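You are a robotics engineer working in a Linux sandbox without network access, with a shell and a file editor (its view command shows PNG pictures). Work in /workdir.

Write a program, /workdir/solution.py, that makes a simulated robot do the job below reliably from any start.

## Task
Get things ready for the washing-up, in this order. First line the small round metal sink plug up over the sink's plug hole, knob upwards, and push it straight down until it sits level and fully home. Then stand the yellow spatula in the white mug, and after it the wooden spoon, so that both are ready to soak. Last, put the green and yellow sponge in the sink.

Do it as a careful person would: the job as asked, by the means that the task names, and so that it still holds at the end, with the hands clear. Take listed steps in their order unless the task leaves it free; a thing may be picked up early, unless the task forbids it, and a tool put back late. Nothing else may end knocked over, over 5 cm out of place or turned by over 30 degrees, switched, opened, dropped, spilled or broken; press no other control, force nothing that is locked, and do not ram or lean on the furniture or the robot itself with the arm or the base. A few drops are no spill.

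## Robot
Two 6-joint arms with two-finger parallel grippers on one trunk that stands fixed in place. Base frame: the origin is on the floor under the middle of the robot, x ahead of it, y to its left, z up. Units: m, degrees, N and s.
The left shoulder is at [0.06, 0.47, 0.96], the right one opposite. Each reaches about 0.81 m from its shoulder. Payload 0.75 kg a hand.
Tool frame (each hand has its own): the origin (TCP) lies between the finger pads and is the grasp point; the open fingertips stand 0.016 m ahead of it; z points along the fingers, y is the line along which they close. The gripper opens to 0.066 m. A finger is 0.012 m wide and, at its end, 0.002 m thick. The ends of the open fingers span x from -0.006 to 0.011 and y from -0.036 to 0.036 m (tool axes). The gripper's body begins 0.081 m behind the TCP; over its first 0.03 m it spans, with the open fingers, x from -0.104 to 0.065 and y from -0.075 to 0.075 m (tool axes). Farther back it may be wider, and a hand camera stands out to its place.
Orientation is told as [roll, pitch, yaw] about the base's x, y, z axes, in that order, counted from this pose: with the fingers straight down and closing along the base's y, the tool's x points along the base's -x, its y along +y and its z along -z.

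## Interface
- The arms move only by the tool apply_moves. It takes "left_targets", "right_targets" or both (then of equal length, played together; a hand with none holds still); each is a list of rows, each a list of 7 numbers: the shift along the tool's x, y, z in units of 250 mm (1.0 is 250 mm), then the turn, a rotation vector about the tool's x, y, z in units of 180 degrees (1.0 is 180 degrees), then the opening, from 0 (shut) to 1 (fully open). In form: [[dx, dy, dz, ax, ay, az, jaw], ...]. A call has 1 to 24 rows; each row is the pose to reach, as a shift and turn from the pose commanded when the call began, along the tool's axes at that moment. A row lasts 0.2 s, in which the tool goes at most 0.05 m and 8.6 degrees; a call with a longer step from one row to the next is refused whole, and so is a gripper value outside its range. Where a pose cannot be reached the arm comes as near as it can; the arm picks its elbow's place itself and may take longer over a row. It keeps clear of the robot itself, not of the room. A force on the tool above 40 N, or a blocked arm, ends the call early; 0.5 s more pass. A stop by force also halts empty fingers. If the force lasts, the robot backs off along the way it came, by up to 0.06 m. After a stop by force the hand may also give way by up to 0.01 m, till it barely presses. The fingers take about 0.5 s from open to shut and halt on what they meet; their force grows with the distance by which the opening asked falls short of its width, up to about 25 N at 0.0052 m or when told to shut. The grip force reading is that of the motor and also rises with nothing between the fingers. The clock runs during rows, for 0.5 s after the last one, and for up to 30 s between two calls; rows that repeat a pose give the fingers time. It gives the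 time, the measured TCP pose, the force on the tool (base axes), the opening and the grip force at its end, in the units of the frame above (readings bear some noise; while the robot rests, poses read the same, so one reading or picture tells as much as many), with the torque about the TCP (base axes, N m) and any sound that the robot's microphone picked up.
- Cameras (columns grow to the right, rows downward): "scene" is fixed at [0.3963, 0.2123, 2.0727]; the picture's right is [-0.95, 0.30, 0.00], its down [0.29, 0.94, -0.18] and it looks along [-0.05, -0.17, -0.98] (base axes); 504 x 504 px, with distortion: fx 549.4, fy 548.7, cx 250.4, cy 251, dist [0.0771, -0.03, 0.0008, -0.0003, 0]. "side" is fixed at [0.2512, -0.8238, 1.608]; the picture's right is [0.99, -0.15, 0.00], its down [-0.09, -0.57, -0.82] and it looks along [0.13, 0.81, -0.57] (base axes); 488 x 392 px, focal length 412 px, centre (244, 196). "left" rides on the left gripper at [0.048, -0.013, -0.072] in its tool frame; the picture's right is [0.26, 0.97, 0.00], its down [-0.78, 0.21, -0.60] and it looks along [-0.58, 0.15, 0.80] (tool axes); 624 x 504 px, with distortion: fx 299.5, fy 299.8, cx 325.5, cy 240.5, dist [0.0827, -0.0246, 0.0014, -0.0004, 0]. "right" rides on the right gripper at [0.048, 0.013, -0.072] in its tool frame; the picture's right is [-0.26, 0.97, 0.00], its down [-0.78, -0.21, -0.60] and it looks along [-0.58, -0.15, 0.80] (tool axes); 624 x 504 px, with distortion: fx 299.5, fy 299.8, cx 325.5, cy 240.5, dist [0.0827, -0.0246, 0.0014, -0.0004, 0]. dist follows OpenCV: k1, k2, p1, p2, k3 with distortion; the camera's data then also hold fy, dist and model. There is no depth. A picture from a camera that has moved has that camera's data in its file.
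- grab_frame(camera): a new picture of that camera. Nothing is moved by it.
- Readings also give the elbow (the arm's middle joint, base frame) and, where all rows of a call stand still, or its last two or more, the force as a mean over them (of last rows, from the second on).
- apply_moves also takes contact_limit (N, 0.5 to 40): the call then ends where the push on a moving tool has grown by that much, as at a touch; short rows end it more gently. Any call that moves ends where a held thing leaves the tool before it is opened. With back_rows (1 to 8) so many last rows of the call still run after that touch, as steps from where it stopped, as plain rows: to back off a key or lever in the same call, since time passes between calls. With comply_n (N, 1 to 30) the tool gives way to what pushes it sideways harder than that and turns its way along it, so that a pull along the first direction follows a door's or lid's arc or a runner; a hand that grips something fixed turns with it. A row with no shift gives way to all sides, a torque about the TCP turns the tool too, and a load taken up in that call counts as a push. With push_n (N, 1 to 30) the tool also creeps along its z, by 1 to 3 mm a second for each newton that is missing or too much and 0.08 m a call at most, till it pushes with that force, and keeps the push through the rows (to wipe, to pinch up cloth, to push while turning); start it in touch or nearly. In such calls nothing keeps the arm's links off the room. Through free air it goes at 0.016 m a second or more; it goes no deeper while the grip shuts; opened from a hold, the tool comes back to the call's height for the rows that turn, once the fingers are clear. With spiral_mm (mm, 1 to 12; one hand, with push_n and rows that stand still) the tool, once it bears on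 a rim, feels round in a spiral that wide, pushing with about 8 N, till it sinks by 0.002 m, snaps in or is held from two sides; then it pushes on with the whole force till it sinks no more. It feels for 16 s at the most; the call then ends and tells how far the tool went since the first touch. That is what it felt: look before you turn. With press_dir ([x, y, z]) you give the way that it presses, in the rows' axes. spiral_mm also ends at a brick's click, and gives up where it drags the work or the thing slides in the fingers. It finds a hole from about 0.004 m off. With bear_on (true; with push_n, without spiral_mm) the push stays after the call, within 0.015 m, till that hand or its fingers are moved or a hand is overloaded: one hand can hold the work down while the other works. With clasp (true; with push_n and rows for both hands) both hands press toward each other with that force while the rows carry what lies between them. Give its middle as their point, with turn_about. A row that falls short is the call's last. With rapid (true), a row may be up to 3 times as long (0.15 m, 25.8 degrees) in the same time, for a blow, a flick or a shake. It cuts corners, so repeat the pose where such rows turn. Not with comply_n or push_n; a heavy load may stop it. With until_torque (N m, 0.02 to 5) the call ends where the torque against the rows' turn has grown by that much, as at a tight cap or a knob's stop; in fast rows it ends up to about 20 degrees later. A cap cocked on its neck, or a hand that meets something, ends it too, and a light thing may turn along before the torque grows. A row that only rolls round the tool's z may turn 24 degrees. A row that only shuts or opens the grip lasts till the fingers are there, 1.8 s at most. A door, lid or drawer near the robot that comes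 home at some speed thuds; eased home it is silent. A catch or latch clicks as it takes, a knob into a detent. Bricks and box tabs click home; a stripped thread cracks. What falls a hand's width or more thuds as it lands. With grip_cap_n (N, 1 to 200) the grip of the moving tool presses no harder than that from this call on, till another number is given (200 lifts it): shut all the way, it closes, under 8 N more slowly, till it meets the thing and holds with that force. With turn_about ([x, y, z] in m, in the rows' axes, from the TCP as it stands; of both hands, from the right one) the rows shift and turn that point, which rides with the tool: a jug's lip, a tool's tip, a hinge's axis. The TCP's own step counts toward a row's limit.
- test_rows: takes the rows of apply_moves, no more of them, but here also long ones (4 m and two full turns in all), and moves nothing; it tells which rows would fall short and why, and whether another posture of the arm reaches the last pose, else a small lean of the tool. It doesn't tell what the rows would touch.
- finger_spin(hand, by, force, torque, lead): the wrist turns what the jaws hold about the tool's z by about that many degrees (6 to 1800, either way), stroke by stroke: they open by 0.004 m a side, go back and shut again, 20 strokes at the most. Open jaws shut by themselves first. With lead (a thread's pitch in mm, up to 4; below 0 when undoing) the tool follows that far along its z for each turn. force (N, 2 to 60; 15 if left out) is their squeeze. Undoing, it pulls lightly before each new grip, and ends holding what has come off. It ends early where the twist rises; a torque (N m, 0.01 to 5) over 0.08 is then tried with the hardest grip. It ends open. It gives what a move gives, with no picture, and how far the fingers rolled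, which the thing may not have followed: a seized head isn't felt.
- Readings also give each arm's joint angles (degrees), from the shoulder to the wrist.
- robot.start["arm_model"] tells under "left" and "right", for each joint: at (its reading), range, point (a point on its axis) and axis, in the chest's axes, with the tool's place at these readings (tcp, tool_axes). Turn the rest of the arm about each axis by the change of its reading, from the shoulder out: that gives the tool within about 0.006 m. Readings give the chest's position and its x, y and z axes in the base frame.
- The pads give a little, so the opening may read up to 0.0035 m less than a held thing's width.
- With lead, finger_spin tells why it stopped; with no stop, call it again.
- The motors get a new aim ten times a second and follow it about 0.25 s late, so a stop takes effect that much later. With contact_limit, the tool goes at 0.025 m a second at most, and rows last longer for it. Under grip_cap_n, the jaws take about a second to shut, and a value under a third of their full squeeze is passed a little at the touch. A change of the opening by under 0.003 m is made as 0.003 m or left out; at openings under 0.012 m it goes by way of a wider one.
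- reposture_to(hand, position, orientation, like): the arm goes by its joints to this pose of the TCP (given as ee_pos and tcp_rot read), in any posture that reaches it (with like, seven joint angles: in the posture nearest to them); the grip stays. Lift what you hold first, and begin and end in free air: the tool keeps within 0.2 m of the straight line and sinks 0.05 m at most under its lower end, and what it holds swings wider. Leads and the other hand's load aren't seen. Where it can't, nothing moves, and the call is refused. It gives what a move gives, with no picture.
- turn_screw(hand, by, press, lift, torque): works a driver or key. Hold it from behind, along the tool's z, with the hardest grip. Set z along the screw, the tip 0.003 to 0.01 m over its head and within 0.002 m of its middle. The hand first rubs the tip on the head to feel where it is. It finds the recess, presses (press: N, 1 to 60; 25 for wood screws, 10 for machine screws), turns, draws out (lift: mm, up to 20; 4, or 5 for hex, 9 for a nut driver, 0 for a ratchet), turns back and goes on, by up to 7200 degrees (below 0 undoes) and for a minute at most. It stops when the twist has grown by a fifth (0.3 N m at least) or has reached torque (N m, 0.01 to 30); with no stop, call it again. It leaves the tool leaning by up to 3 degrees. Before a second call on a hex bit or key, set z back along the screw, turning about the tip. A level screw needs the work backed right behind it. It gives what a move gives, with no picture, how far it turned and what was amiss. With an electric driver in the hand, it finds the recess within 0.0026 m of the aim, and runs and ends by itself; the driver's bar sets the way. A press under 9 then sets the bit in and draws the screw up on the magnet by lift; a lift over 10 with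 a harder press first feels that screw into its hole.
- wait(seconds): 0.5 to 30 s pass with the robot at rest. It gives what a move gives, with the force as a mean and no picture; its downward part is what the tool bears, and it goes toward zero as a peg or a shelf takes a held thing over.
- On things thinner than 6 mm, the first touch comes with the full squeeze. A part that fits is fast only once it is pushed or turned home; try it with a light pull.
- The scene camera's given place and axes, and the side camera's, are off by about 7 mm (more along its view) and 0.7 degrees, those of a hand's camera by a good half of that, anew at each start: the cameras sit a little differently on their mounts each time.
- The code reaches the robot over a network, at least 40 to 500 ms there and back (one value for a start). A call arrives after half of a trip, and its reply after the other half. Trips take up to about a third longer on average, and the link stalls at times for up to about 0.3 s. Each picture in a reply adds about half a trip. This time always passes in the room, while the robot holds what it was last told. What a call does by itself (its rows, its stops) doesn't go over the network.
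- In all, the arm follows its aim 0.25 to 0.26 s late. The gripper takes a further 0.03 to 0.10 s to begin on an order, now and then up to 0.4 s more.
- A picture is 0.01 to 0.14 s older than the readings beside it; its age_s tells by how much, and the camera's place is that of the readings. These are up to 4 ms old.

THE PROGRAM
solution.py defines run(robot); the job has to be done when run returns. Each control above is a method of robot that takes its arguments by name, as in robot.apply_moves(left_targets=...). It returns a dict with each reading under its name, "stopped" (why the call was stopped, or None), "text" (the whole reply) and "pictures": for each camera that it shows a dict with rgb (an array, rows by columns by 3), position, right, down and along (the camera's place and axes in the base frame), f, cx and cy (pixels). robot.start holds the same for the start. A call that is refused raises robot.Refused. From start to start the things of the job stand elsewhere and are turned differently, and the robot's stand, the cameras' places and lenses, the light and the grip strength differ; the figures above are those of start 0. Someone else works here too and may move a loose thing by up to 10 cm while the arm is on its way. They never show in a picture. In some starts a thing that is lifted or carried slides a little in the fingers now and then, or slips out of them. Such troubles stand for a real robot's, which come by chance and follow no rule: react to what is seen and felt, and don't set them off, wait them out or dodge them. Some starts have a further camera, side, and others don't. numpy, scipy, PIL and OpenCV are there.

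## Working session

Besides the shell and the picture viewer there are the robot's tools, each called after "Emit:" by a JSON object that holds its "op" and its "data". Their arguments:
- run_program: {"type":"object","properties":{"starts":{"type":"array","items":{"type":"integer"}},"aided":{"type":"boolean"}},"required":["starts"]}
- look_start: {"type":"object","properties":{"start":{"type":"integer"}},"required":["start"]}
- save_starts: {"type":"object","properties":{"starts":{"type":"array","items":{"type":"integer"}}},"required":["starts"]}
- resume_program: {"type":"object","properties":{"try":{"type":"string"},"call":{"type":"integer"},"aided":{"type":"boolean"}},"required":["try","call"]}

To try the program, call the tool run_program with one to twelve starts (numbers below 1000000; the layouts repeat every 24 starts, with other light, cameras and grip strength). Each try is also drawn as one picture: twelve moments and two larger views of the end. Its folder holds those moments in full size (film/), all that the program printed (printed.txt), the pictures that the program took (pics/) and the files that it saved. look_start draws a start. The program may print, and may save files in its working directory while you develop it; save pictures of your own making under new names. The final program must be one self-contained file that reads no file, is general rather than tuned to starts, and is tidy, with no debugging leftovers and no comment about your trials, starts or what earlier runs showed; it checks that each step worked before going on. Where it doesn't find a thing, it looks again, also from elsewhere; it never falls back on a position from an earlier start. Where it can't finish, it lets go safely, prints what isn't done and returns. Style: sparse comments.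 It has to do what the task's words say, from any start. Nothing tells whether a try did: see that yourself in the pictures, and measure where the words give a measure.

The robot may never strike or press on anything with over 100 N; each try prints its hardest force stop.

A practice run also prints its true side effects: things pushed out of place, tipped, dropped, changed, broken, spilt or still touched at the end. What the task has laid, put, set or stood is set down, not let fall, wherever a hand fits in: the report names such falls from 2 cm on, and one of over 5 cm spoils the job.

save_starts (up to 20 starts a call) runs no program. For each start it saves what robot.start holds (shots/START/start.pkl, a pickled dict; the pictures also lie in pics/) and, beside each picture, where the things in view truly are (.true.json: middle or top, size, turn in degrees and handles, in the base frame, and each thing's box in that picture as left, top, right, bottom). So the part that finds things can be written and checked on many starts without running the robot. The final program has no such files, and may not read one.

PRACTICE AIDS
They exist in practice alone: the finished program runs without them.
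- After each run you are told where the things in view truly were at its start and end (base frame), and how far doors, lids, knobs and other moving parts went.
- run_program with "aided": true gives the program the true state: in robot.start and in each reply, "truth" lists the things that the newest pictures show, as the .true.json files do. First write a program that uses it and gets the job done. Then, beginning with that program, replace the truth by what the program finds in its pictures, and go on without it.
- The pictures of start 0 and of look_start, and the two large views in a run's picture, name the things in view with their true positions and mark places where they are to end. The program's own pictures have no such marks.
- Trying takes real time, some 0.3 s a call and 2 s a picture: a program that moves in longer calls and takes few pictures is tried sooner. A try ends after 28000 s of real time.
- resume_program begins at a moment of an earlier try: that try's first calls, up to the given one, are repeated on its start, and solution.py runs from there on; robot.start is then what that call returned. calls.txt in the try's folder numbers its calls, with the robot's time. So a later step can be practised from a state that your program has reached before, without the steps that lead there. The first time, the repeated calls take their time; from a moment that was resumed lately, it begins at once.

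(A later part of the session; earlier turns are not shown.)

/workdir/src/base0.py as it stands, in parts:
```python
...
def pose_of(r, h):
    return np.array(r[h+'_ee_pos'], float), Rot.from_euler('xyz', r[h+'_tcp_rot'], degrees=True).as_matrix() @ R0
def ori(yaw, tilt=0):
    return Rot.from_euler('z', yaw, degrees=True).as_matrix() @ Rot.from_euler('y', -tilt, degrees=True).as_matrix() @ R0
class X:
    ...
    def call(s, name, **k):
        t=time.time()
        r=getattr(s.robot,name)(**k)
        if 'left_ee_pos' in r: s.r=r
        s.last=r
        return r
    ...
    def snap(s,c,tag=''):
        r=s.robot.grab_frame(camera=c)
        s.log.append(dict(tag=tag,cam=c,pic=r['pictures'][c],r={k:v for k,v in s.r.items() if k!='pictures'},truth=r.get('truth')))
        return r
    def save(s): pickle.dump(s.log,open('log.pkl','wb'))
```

View /workdir/v/a.png

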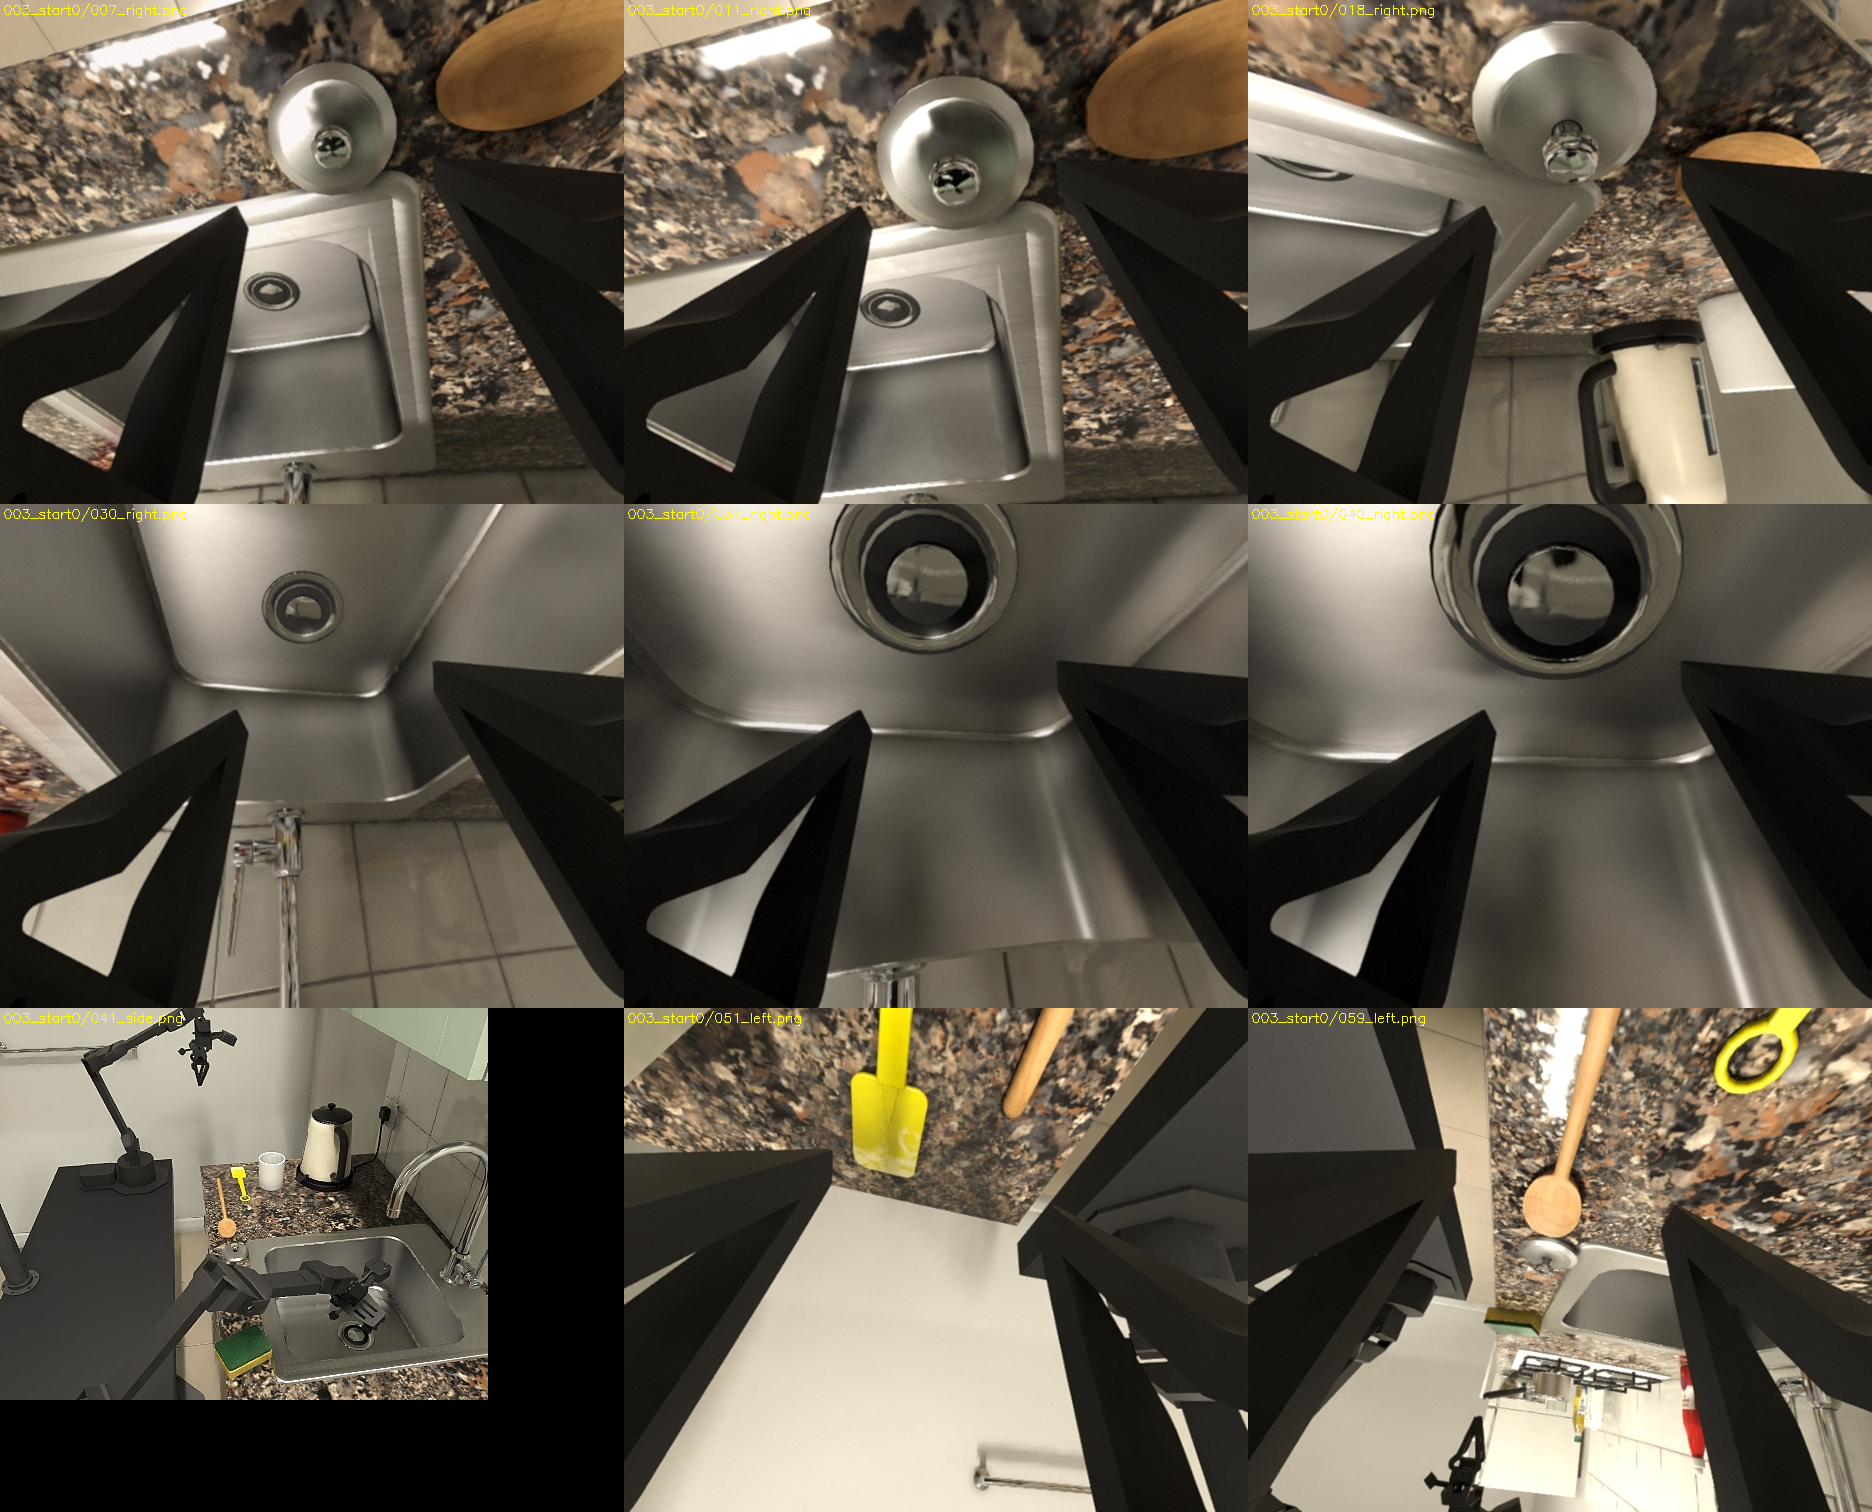

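```bash
cd /workdir; cat > src/vis0.py <<'E'
import numpy as np, cv2
from scipy.spatial.transform import Rotation as Rot
from scipy.optimize import least_squares
def rv(v): return Rot.from_rotvec(v).as_matrix()
def logr(R): return Rot.from_matrix(R).as_rotvec()
class View:
    def __init__(s, pic):
        s.rgb=np.ascontiguousarray(pic['rgb']); s.p=np.array(pic['position'],float)
        u,_,v=np.linalg.svd(np.array([pic['right'],pic['down'],pic['along']],float).T); s.R=u@v
        s.K=np.array([[pic['f'],0,pic['cx']],[0,pic.get('fy',pic['f']),pic['cy']],[0,0,1.]])
        s.dist=np.array(pic.get('dist',np.zeros(5)),float); s.h,s.w=s.rgb.shape[:2]
    def project(s,P,p=None,R=None):
        Q=(np.asarray(P,float)-(s.p if p is None else p))@(s.R if R is None else R)
        z=np.maximum(Q[...,2],1e-4); x=Q[...,0]/z; y=Q[...,1]/z
        r2=x*x+y*y; bad=r2>2.4; r2=np.minimum(r2,2.4)
        k1,k2,p1,p2,k3=s.dist
        g=1+r2*(k1+r2*(k2+r2*k3))
        u=s.K[0,0]*(x*g+2*p1*x*y+p2*(r2+2*x*x))+s.K[0,2]
        v=s.K[1,1]*(y*g+p1*(r2+2*y*y)+2*p2*x*y)+s.K[1,2]
        return np.where(bad[...,None],-1e4,np.stack([u,v],-1))
    def rays(s,uv):
        n=cv2.undistortPointsIter(np.asarray(uv,np.float64).reshape(-1,1,2),s.K,s.dist,None,None,(3,20,1e-6)).reshape(-1,2)
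        return np.c_[n,np.ones(len(n))]@s.R.T
    def hit(s,uv,z):
        d=s.rays(uv); return s.p+d*((z-s.p[2])/d[:,2])[:,None]
    def top(s,z,x0,y0,nx,ny,res,img=None,over=1):
        img=s.rgb if img is None else img
        a=(np.arange(nx*over)-(over-1)/2)*res/over; b=(np.arange(ny*over)-(over-1)/2)*res/over
        X,Y=np.meshgrid(x0+a,y0+b,indexing='ij')
        uv=s.project(np.stack([X,Y,np.full_like(X,z)],-1)).astype(np.float32)
        o=cv2.remap(img,uv[...,0],uv[...,1],cv2.INTER_LINEAR)
        ok=((uv[...,0]>=0)&(uv[...,0]<=s.w-1)&(uv[...,1]>=0)&(uv[...,1]<=s.h-1)).astype(np.float32)
        if over>1:
            o=cv2.resize(o,(ny,nx),interpolation=cv2.INTER_AREA); ok=cv2.resize(ok,(ny,nx),interpolation=cv2.INTER_AREA)
        return o,ok>0.99
def grain(img):
    g=np.log(img.astype(np.float32)+12)
    return cv2.GaussianBlur(g,(0,0),0.7)-cv2.GaussianBlur(g,(0,0),3.5)
def register(hand,scene,z=0.91,dbg=False):
    res=0.002; p0,Q0=hand.p.copy(),hand.R.copy()
    n=260; x0,y0=hand.p[0]-n*res/2+0.1*hand.R[0,2],hand.p[1]-n*res/2+0.1*hand.R[1,2]
    S,sok=scene.top(z,x0,y0,n,n,res); Sg=grain(S)
    for it,(rad,tol) in enumerate([(24,0.004),(5,0.002),(3,0.0012)]):
        H,hok=hand.top(z,x0,y0,n,n,res,over=3); Hg=grain(H)
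        h=9; A=[];B=[];C=[]
        ok=cv2.erode(hok.astype(np.uint8),np.ones((2*h+3,2*h+3),np.uint8))
        tex=cv2.blur(np.abs(Hg).mean(2),(2*h+1,2*h+1))
        for i in range(rad+h,n-rad-h,7):
            for j in range(rad+h,n-rad-h,7):
                if not ok[i,j] or tex[i,j]<0.04: continue
                m=cv2.matchTemplate(Sg[i-h-rad:i+h+rad+1,j-h-rad:j+h+rad+1],Hg[i-h:i+h+1,j-h:j+h+1],cv2.TM_CCOEFF_NORMED)
                _,c,_,(b,a)=cv2.minMaxLoc(m)
                if c<0.5 or min(a,b)<1 or max(a,b)>2*rad-1: continue
                da=0.5*(m[a-1,b]-m[a+1,b])/min(m[a-1,b]+m[a+1,b]-2*c,-1e-6); db=0.5*(m[a,b-1]-m[a,b+1])/min(m[a,b-1]+m[a,b+1]-2*c,-1e-6)
                A.append([x0+i*res,y0+j*res,z]); B.append([x0+(i+a+da-rad)*res,y0+(j+b+db-rad)*res,z]); C.append(c)
        A=np.array(A);B=np.array(B)
        if len(A)<8: return None
        Hm,inl=cv2.findHomography(A[:,:2]*1000,B[:,:2]*1000,cv2.RANSAC,tol*1000) if it else cv2.estimateAffine2D(A[:,:2]*1000,B[:,:2]*1000,ransacReprojThreshold=tol*1000)
        inl=inl.ravel()>0
        d=(A[inl]-hand.p)@hand.R
        def f(x):
            D=d@(rv(x[3:])@Q0).T; p=p0+x[:3]
            e=(p+D*((z-p[2])/D[:,2])[:,None]-B[inl])[:,:2]
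            return np.r_[e.ravel()/0.0007,x[:3]/0.03,x[3:]/0.08]
        r=least_squares(f,np.r_[hand.p-p0,logr(hand.R@Q0.T)],loss='soft_l1')
        hand.p=p0+r.x[:3]; hand.R=rv(r.x[3:])@Q0
    cov=np.linalg.inv(r.jac.T@r.jac)
    return inl.sum(),len(A),np.sqrt(np.mean(r.fun[:-6]**2))*0.7,np.sqrt(np.diag(cov))
E
cat > t1.py <<'E'
import sys,pickle,time; sys.path.insert(0,'src')
from vis0 import *
from base0 import pose_of
np.set_printoptions(precision=1,suppress=True,linewidth=200)
L=pickle.load(open(sys.argv[1],'rb'))
sc=View(L[0]['pic'])
for l in L[1:]:
    if l['cam'] not in('left','right'): continue
    v=View(l['pic']); p0,Q0=v.p.copy(),v.R.copy(); tp,tR=pose_of(l['r'],l['cam'])
    t=time.time(); r=register(v,sc); t=time.time()-t
    if r is None: print(l['tag'],'fail'); continue
    E=v.R@Q0.T; tcp=v.p+E@(tp-p0)
    print(l['tag'].ljust(22),r[0],r[1],'%.2f'%r[2],'dTCP',(tcp-tp)*1000,'rot',np.degrees(logr(E)),'tool',np.degrees(tR.T@logr(E)),'sd',r[3][:3]*1000,np.degrees(r[3][3:]),'%.2fs'%t)
E
python3 t1.py runs/003_start0/log.pkl
```

```text
plug 0.15 0 0          81 130 0.39 dTCP [  5.1 -20.    0.3] rot [-0.6 -1.4  1.9] tool [ 0.6 -1.3 -2. ] sd [0.5 1.2 0.7] [0.2 0.1 0.1] 0.92s
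plug 0.08 0 0          52 86 0.28 dTCP [  8.  -20.1  -3.4] rot [-0.8 -1.9  2.3] tool [ 0.8 -1.9 -2.3] sd [0.7 1.  1.7] [0.2 0.2 0.1] 0.80s
plug 0.04 0 0          52 72 0.28 dTCP [ 11.4 -19.7  -5.3] rot [-0.7 -2.1  2.4] tool [ 0.7 -2.1 -2.4] sd [0.8 0.8 1.3] [0.1 0.2 0.1] 0.71s
plug 0.08 40 25        178 189 0.25 dTCP [  7.1 -22.4   0.8] rot [-1.1 -1.5  2.4] tool [ 0.6 -0.5 -3. ] sd [0.3 0.3 0.3] [0.  0.  0.1] 0.66s
plug 0.04 40 25        174 180 0.27 dTCP [  7.4 -22.7   0.7] rot [-1.  -1.5  2.5] tool [ 0.5 -0.5 -3. ] sd [0.3 0.3 0.2] [0.  0.  0.1] 0.69s
plug 0.06 -40 0        14 34 0.48 dTCP [  2.9 -21.8  -3. ] rot [-1.8 -3.2  1.5] tool [-0.7 -3.6 -1.4] sd [2.  1.3 2.4] [0.7 0.5 0.4] 0.65s
plug 0.06 100 0        116 138 0.27 dTCP [ 12.3 -21.    1.3] rot [-0.7 -0.9  2.4] tool [ 0.8  0.8 -2.4] sd [0.4 0.2 0.3] [0.1 0.  0.1] 0.83s
hole (-0.15, -0.03, 0.25) fail
hole (-0.08, -0.02, 0.16) 5 8 1.48 dTCP [ 67.9 -48.7  76. ] rot [ 2.  72.1  3.3] tool [-31.   64.3  11. ] sd [20.2 11.8  4.3] [3.8 7.8 2.6] 0.54s
hole (-0.02, -0.0, 0.1) fail
hole (0, 0, 0.06) fail
spat 0 0               182 197 0.29 dTCP [  9.5 -13.6  -4.4] rot [-0.8  0.8  0.3] tool [ 0.8  0.8 -0.3] sd [0.2 0.3 0.2] [0.1 0.1 0. ] 0.87s
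spat 90 20             108 124 0.28 dTCP [  1.8 -13.3  -2.9] rot [0.3 1.2 0.7] tool [-1.4 -0.3 -0.2] sd [0.5 0.4 0.5] [0.1 0.1 0.1] 0.63s
spoon 0 0              222 283 0.43 dTCP [  9.7 -13.5  -3.9] rot [-0.5  0.8  0.3] tool [ 0.5  0.8 -0.3] sd [0.2 0.3 0.2] [0.1 0.1 0. ] 0.84s
spoon -90 25           121 174 0.29 dTCP [ 11.  -24.7  -0.8] rot [-0.6  1.   0.3] tool [ 0.8 -0.6 -0.7] sd [0.3 0.3 0.4] [0.1 0.1 0.1] 0.73s
spoon -90 25           59 90 0.46 dTCP [ 11.3 -24.4  -1. ] rot [-0.8  1.1  0.5] tool [ 0.7 -0.8 -0.9] sd [0.4 0.3 0.5] [0.1 0.1 0.1] 0.70s
mug -20 0              296 324 0.28 dTCP [ 10.3 -15.2  -4.5] rot [-0.8  0.8  0.2] tool [ 1.   0.5 -0.2] sd [0.2 0.3 0.2] [0.  0.1 0. ] 0.93s
```

```bash
cd /workdir; cat > t2.py <<'E'
import sys,pickle,time; sys.path.insert(0,'src')
from vis0 import *
from base0 import pose_of
np.set_printoptions(precision=4,suppress=True,linewidth=200)
for h in ('left','right'):
  for s in range(5):
    d=pickle.load(open(f'shots/{s}/start.pkl','rb')); v=View(d['pictures'][h]); p,R=pose_of(d,h)
    print(h,R.T@(v.p-p),np.degrees(logr(R.T@v.R)),v.K[0,0],v.K[:2,2],v.dist,v.w,v.h)
L=pickle.load(open('runs/003_start0/log.pkl','rb'))
ims=[]
for h in ('left','right'):
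    a=np.array([l['pic']['rgb'] for l in L if l['cam']==h]).astype(float)
    m=np.percentile(a,85,axis=0)
    ims.append(cv2.resize(((m/255)**0.55*255).astype(np.uint8),None,fx=1.6,fy=1.6,interpolation=cv2.INTER_CUBIC))
cv2.imwrite('v/a.png',np.hstack(ims)[...,::-1])
E
python3 t2.py
```

```text
left [ 0.0486 -0.0124 -0.0729] [-31.0112 -23.9415  72.4435] 299.5 [325.5 240.5] [ 0.0827 -0.0246  0.0014 -0.0004  0.    ] 624 504
left [ 0.0493 -0.012  -0.0727] [-31.1196 -24.0426  72.452 ] 299.5 [325.5 240.5] [ 0.0827 -0.0246  0.0014 -0.0004  0.    ] 624 504
left [ 0.0487 -0.0124 -0.0726] [-31.1191 -23.9286  72.4808] 299.5 [325.5 240.5] [ 0.0827 -0.0246  0.0014 -0.0004  0.    ] 624 504
left [ 0.0492 -0.0131 -0.0729] [-31.1811 -24.0107  72.4936] 299.5 [325.5 240.5] [ 0.0827 -0.0246  0.0014 -0.0004  0.    ] 624 504
left [ 0.0488 -0.0135 -0.0726] [-31.3138 -23.9991  72.4383] 299.5 [325.5 240.5] [ 0.0827 -0.0246  0.0014 -0.0004  0.    ] 624 504
right [ 0.0489  0.0129 -0.0724] [-25.5333 -33.2768 100.8075] 299.5 [325.5 240.5] [ 0.0827 -0.0246  0.0014 -0.0004  0.    ] 624 504
right [ 0.0486  0.0134 -0.0721] [-25.6458 -33.4182 100.8081] 299.5 [325.5 240.5] [ 0.0827 -0.0246  0.0014 -0.0004  0.    ] 624 504
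right [ 0.0486  0.0134 -0.0722] [-25.6721 -33.3195 100.8587] 299.5 [325.5 240.5] [ 0.0827 -0.0246  0.0014 -0.0004  0.    ] 624 504
right [ 0.0491  0.0126 -0.0725] [-25.6623 -33.3016 100.8236] 299.5 [325.5 240.5] [ 0.0827 -0.0246  0.0014 -0.0004  0.    ] 624 504
right [ 0.049   0.0127 -0.0723] [-25.7588 -33.3705 100.8707] 299.5 [325.5 240.5] [ 0.0827 -0.0246  0.0014 -0.0004  0.    ] 624 504
```

View /workdir/v/a.png

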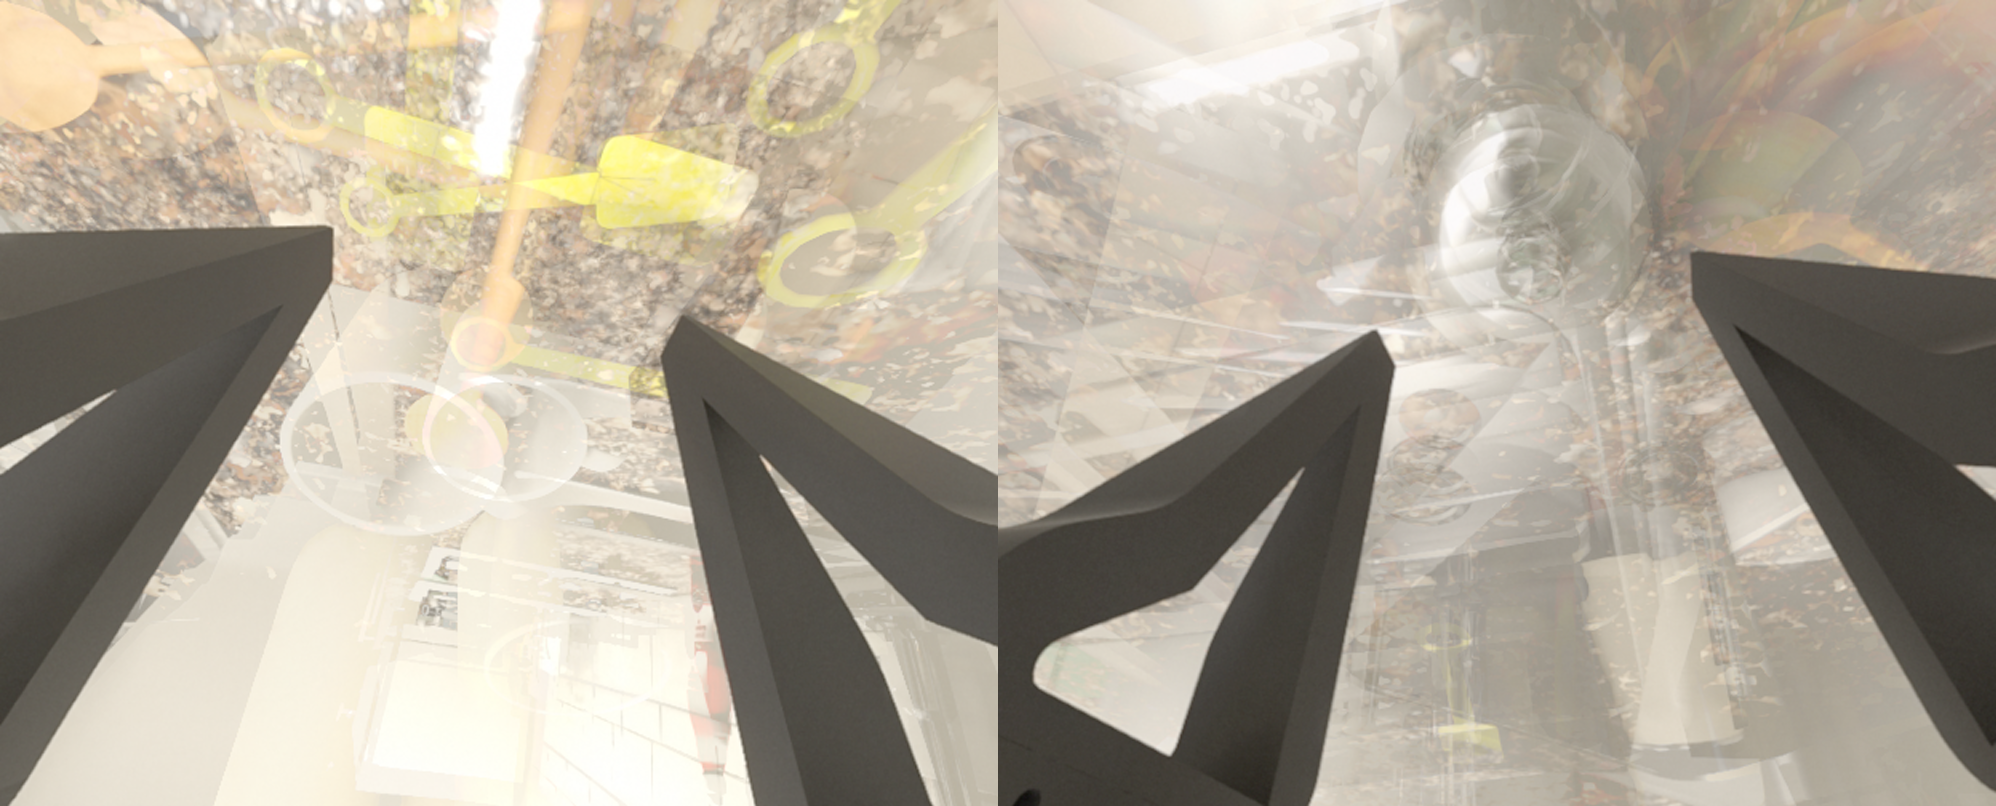

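```bash
cd /workdir; cat > t3.py <<'E'
import sys,pickle,time; sys.path.insert(0,'src')
from vis0 import *
from base0 import pose_of
from scipy.ndimage import map_coordinates as mc
np.set_printoptions(precision=2,suppress=True,linewidth=200)
def ends(M):
    A,A2,B,C,D=M.reshape(5,3); S=[]
    for sg in (1,-1):
        m=np.array([1,sg,1])
        for a,b,n in ((C,A2,14),(A,B,5),(B,D,14)):
            S.append((a*m,b*m,n,sg))
    return S
def samples(M):
    P=[];T=[];G=[]
    for a,b,n,sg in ends(M):
        t=np.linspace(0.1,0.9,n)[:,None] if n>5 else np.linspace(0.2,0.8,n)[:,None]
        P.append(a+(b-a)*t); T.append(np.tile((b-a)/np.linalg.norm(b-a),(n,1))); G+= [sg]*n
    return np.vstack(P),np.vstack(T),np.array(G)
def proj(v,P,T,G,p,R):
    u=v.project(P,p,R); t=v.project(P+T*1e-4,p,R)-u; t/=np.linalg.norm(t,axis=-1,keepdims=True)+1e-12
    return u,np.stack([-t[...,1],t[...,0]],-1)*G[:,None]
def meas(v,g,M,p,R,w):
    P,T,G=samples(M); u,n=proj(v,P,T,G,p,R)
    s=np.arange(-w,w+.01,0.5); q=u[:,None]+n[:,None]*s[None,:,None]
    I=mc(g,[q[...,1],q[...,0]],order=1,mode='nearest')
    d=np.gradient(I,axis=1); k=d[:,2:-2].argmax(1)+2; i=np.arange(len(k))
    ok=(d[i,k]>0.04)&(u[:,0]>w)&(u[:,0]<v.w-w)&(u[:,1]<v.h-w)&(I[i,np.maximum(k-7,0)]<np.log(60+30))
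    W=np.maximum(np.stack([d[i,k+j] for j in (-2,-1,0,1,2)],1),0); off=s[k]+(W*np.arange(-2,3)*0.5).sum(1)/(W.sum(1)+1e-9)
    return u+n*off[:,None],ok
def resid(v,M,p,R,e,ok):
    P,T,G=samples(M); u,n=proj(v,P,T,G,p,R); return ((e-u)*n).sum(1)*ok
M=np.array([[0.006,0.033,0.016],[0.006,0.035,0.016],[-0.006,0.033,0.016],[0.02,0.042,-0.02],[-0.017,0.033,-0.05]]).ravel()
items=[]
for h in ('left','right'):
  for s in range(40):
    d=pickle.load(open(f'shots/{s}/start.pkl','rb')); v=View(d['pictures'][h]); p,R=pose_of(d,h)
    g=np.log(v.rgb.mean(2)+30)
    items.append(dict(v=v,g=cv2.GaussianBlur(g,(0,0),0.8),p=np.array([0.0489,0.013*(1 if h=='right' else -1),-0.0725]),R=R.T@v.R,x=np.zeros(6),n=f'{h}{s}'))
def coarse(it,M):
    v=it['v']; P,T,G=samples(M); u,n=proj(v,P,T,G,it['p'],it['R'])
    m=cv2.GaussianBlur((it['g']<np.log(50+30)).astype(np.float32),(0,0),3)
    a=np.arange(-12,12.1,1.5)/1000; D=np.stack(np.meshgrid(a,a,a),-1).reshape(-1,3)
    U=v.project(P[None]-D[:,None],it['p'],it['R'])
    f=lambda q: mc(m,[q[...,1],q[...,0]],order=0,mode='nearest')
    sc=(f(U-5*n)-f(U+5*n)).mean(1); k=sc.argmax(); it['x']=np.r_[D[k],0,0,0]; it['sc']=sc[k]
def fit(it,M,w):
    it['e'],it['ok']=meas(it['v'],it['g'],M,it['p']+it['x'][:3],rv(it['x'][3:])@it['R'],w)
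    r=least_squares(lambda x:np.r_[resid(it['v'],M,it['p']+x[:3],rv(x[3:])@it['R'],it['e'],it['ok'])/0.7,x[:3]/0.004,x[3:]/0.007],it['x'],loss='soft_l1',x_scale=0.001)
    it['x']=r.x; it['rms']=np.median(np.abs(r.fun[:-6][it['ok']]))*0.7
from scipy.sparse import lil_matrix
for rnd,w in enumerate([16,10,6,4,4]):
    for it in items:
        if rnd<3: coarse(it,M)
        fit(it,M,w)
    use=[it for it in items if it['ok'].sum()>40 and it['rms']<w/4]
    m=len(use[0]['ok'])+6
    def F(z):
        Mm=z[:15]; o=[]
        for k,it in enumerate(use):
            x=z[15+6*k:21+6*k]; o.append(np.r_[resid(it['v'],Mm,it['p']+x[:3],rv(x[3:])@it['R'],it['e'],it['ok'])/0.7,x[:3]/0.004,x[3:]/0.007])
        return np.r_[np.concatenate(o),(Mm[[1,7,13]]-0.033)/0.00002,(Mm[[2,5,8]]-0.016)/0.00002,(Mm[11]+0.02)/0.0001,(Mm[14]+0.05)/0.0001,(Mm[0]-Mm[6]-0.012)/0.0001]
    J=lil_matrix((m*len(use)+9,15+6*len(use))); J[:,:15]=1
    for k in range(len(use)): J[k*m:(k+1)*m,15+6*k:21+6*k]=1
    r=least_squares(F,np.r_[M,np.concatenate([it['x'] for it in use])],jac_sparsity=J,loss='soft_l1',x_scale=0.001,max_nfev=25)
    M=r.x[:15]; X=r.x[15:].reshape(-1,6)
    for k,it in enumerate(use): it['x']=X[k]
    print(len(use),'rms',np.median([it['rms'] for it in use]),'M',(M*1000).reshape(5,3).tolist().__repr__()[:0],(M*1000),'\n mean',X.mean(0)*1000,'sd',X.std(0)*1000,flush=True)
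ims=[]
for it in [items[i] for i in (0,3,7,40,44,47)]:
    im=it['v'].rgb.copy(); P,T,G=samples(M); u,n=proj(it['v'],P,T,G,it['p']+it['x'][:3],rv(it['x'][3:])@it['R'])
    for a,b in zip(u,n): cv2.circle(im,tuple(np.round(a).astype(int)),1,(255,0,0),-1); cv2.line(im,tuple(np.round(a+3*b).astype(int)),tuple(np.round(a+8*b).astype(int)),(0,255,0))
    ims.append(im); print(it['n'],it['x']*1000,it['rms'],it['ok'].sum())
cv2.imwrite('v/a.png',np.vstack([np.hstack(ims[:3]),np.hstack(ims[3:])])[...,::-1])
E
time python3 t3.py
```

```text
80 rms 1.605926279596444 M  [  4.94  32.89  16.01   4.14  31.58  15.97  -7.05  33.99  14.25  13.34  47.08 -20.02 -18.2   35.28 -49.98] 
 mean [ -0.5    0.59  -1.76   1.92 -45.8    1.  ] sd [ 3.31  3.46  3.96 21.56 20.06 11.6 ]
80 rms 0.3158828407193846 M  [  9.41  32.99  16.01   7.46  33.94  16.    -2.59  32.97  16.    16.63  45.65 -20.   -19.16  36.4  -49.97] 
 mean [ -0.03   0.28  -0.24  -0.72 -17.02  -0.71] sd [ 2.89  2.88  3.94 12.41  6.13  4.81]
80 rms 0.17307952530197693 M  [  9.9   32.98  16.01   7.89  34.1   16.    -2.1   32.92  16.    16.8   45.85 -19.98 -19.4   36.58 -49.97] 
 mean [ -0.03   0.3   -0.33  -0.73 -12.22  -0.45] sd [ 2.9   2.88  3.94 11.74  5.9   4.47]
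80 rms 0.11152744349070665 M  [ 10.05  33.    16.01   8.02  34.03  16.    -1.95  32.92  15.99  16.8   46.   -20.   -19.54  36.66 -49.99] 
 mean [ -0.06   0.27  -0.46  -0.84 -10.32  -0.64] sd [ 2.89  2.92  3.95 11.98  5.91  4.53]
80 rms 0.08514692502703256 M  [ 10.1   33.    16.01   8.1   33.96  16.    -1.9   32.91  15.99  16.8   46.03 -20.   -19.59  36.67 -49.96] 
 mean [-0.11  0.28 -0.5  -0.82 -9.31 -0.57] sd [ 2.89  2.91  3.96 11.86  5.92  4.49]
left0 [ -3.74   5.27   5.06   8.11 -18.55   5.25] 0.0523701030768222 65
left3 [ 0.11  3.86 -1.13  4.71 -5.96 -2.23] 0.07733820952729062 62
left7 [-1.34  4.14  3.85  4.98 -6.65  2.85] 0.03852870743148589 65
right0 [ 2.4  -3.86 -1.94 -9.6  -8.78 -2.31] 0.06751798319083469 62
right4 [ 0.31 -3.98  0.81 -7.44 -3.   -6.21] 0.14372145817450938 62
right7 [ -1.84  -1.04  -1.04 -12.82 -10.53  -5.61] 0.09194568786756636 63
real	0m51.634s
user	0m49.912s
sys	0m1.832s
```

View /workdir/v/a.png

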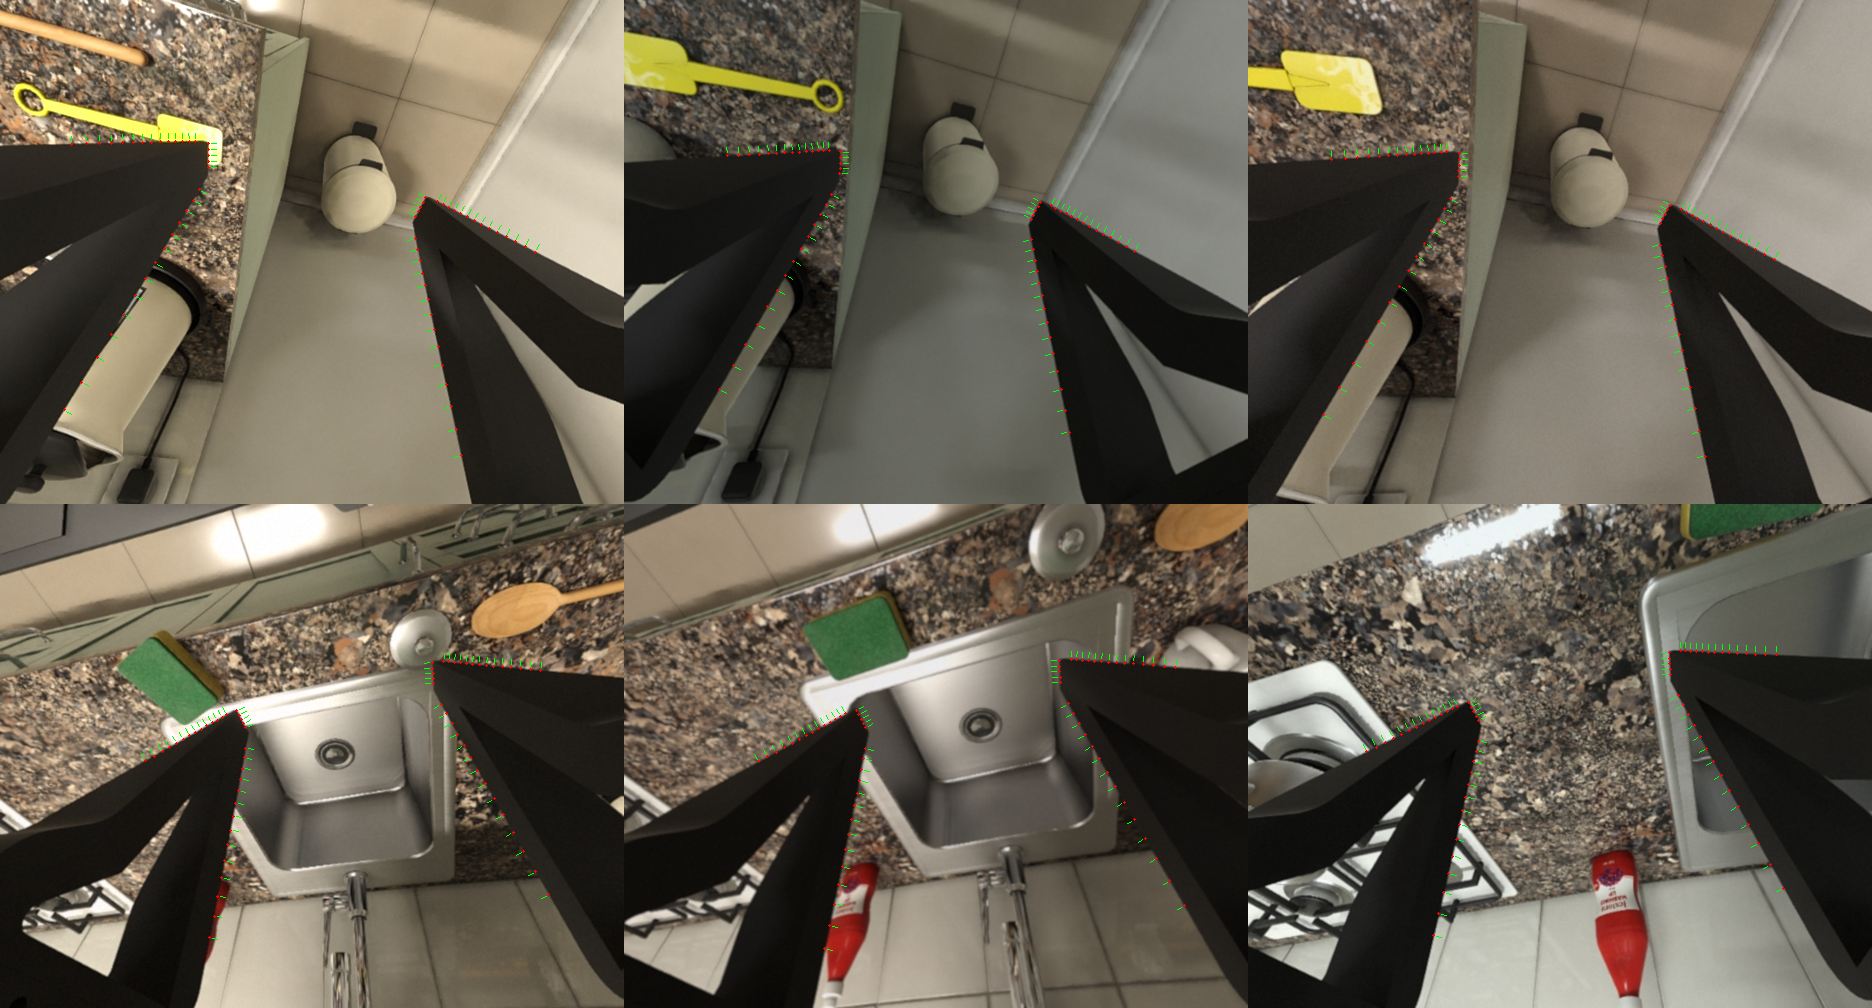

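```bash
cd /workdir; cat > src/kin0.py <<'E'
SIGN={'left':np.array([-1,1,1,-1,1,-1.]),'right':np.ones(6)}
SH={'left':np.array([0.06,0.47,0.96]),'right':np.array([0.06,-0.47,0.96])}
L1,L2,L3,BEND=0.3059,0.300,0.200,np.radians(11.3)
def rz(a): return np.array([[np.cos(a),-np.sin(a),0],[np.sin(a),np.cos(a),0],[0,0,1]])
def ry(a): return np.array([[np.cos(a),0,np.sin(a)],[0,1,0],[-np.sin(a),0,np.cos(a)]])
def joints(r,h): return np.radians(np.delete(r[h+'_joint angles'],2))*SIGN[h]
def chain(h,q):
    A=rz(q[0]); E=SH[h]+A@ry(q[1]+BEND)[:,2]*L1; B=A@ry(q[1]+q[2]); W=E+B[:,2]*L2
    C=B@rz(q[3]); R=C@ry(q[4])@rz(q[5]); p=W+R[:,2]*L3
    ax=np.array([A[:,2],A[:,1],A[:,1],B[:,2],C[:,1],R[:,2]]); pt=np.array([SH[h],SH[h],E,W,W,W])
    return p,R,ax,pt
def fk(h,q): return chain(h,q)[:2]
def jac(h,q):
    p,R,ax,pt=chain(h,q); return np.vstack([np.cross(ax,p-pt).T,ax.T])
def ik(h,p,R,flip=False):
    W=p-L3*R[:,2]-SH[h]; d=np.linalg.norm(W)
    c=(d*d-L1*L1-L2*L2)/(2*L1*L2)
    if abs(c)>1: return None
    e=np.arccos(c); a=np.arctan2(np.hypot(W[0],W[1]),W[2])-np.arctan2(L2*np.sin(e),L1+L2*c)
    q=np.array([np.arctan2(W[1],W[0]),a-BEND,e+BEND,0,0,0])
    M=(rz(q[0])@ry(q[1]+q[2])).T@R; s=-1 if flip else 1
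    q[3:]=np.arctan2(s*M[1,2],s*M[0,2]),s*np.arccos(np.clip(M[2,2],-1,1)),np.arctan2(s*M[2,1],-s*M[2,0])
    return q
E
cat > src/exp2.py <<'E'
def run(robot):
    x=X(robot); rng=np.random.default_rng(int(robot.start['pictures']['scene']['position'][0]*1e4)%1000+1)
    D=[]
    for h,sg in (('right',-1),('left',1)):
        pc,Rc=np.array([0.33,0.42*sg,1.12]),ori(0)
        r=x.call('reposture_to',hand=h,position=pc.tolist(),orientation=[0,0,0]); D.append((h,pc,Rc,r,'rep'))
        if h=='right': print(r['text'][:300])
    x.snap('scene','scene')
    for h,sg in (('right',-1),('left',1)):
        pc,Rc=np.array([0.33,0.42*sg,1.12]),ori(0)
        def to(p,R,jaw=1.0,tag=''):
            nonlocal pc,Rc
            d=Rc.T@(p-pc); w=logr(Rc.T@R)
            n=int(max(1,np.ceil(np.linalg.norm(d)/0.04),np.ceil(np.degrees(np.linalg.norm(w))/8)))
            rows=[[float(v) for v in (*(d*i/n/0.25),*(w*i/n/np.pi),jaw)] for i in range(1,n+1)]
            r=x.call('apply_moves',**{h+'_targets':rows}); pc,Rc=p,R
            D.append((h,pc,Rc,r,tag))
            if r['stopped']: print(r['stopped'])
        to(np.array([0.36,-0.2,1.1]) if h=='right' else np.array([0.33,0.42,1.12]),ori(0 if h=='right' else 50,0 if h=='right' else 25))
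        for j in (1,0.7,0.4,0.2,0.0,1):
            to(pc,Rc,j); to(pc,Rc,j); x.snap(h,f'jaw {j}')
        k=0
        while k<12:
            p=np.array([rng.uniform(0.27,0.42),sg*rng.uniform(0.05,0.4),rng.uniform(1.07,1.14)]); R=ori(rng.uniform(-70,70),rng.uniform(-5,40))
            q=ik(h,p,R)
            if q is None or q[2]<0.8 or q[4]>2.05 or q[4]<0.3: continue
            k+=1; to(p,R,tag='big')
            x.snap(h,f'rand {k}')
            if k%3==0:
                r=x.call('wait',seconds=1.0); D.append((h,pc,Rc,r,'wait'))
                for m in range(3): to(pc+rng.normal(0,0.004,3),rv(rng.normal(0,0.008,3))@Rc,tag='small')
        to(np.array([0.33,0.47*sg,1.12]),ori(0))
    pickle.dump([(a,b,c,{k:v for k,v in d.items() if k!='pictures'},e) for a,b,c,d,e in D],open('moves.pkl','wb'))
    x.save()
E
cat src/base0.py src/kin0.py src/exp2.py > solution.py
```

```text
(no output)
```

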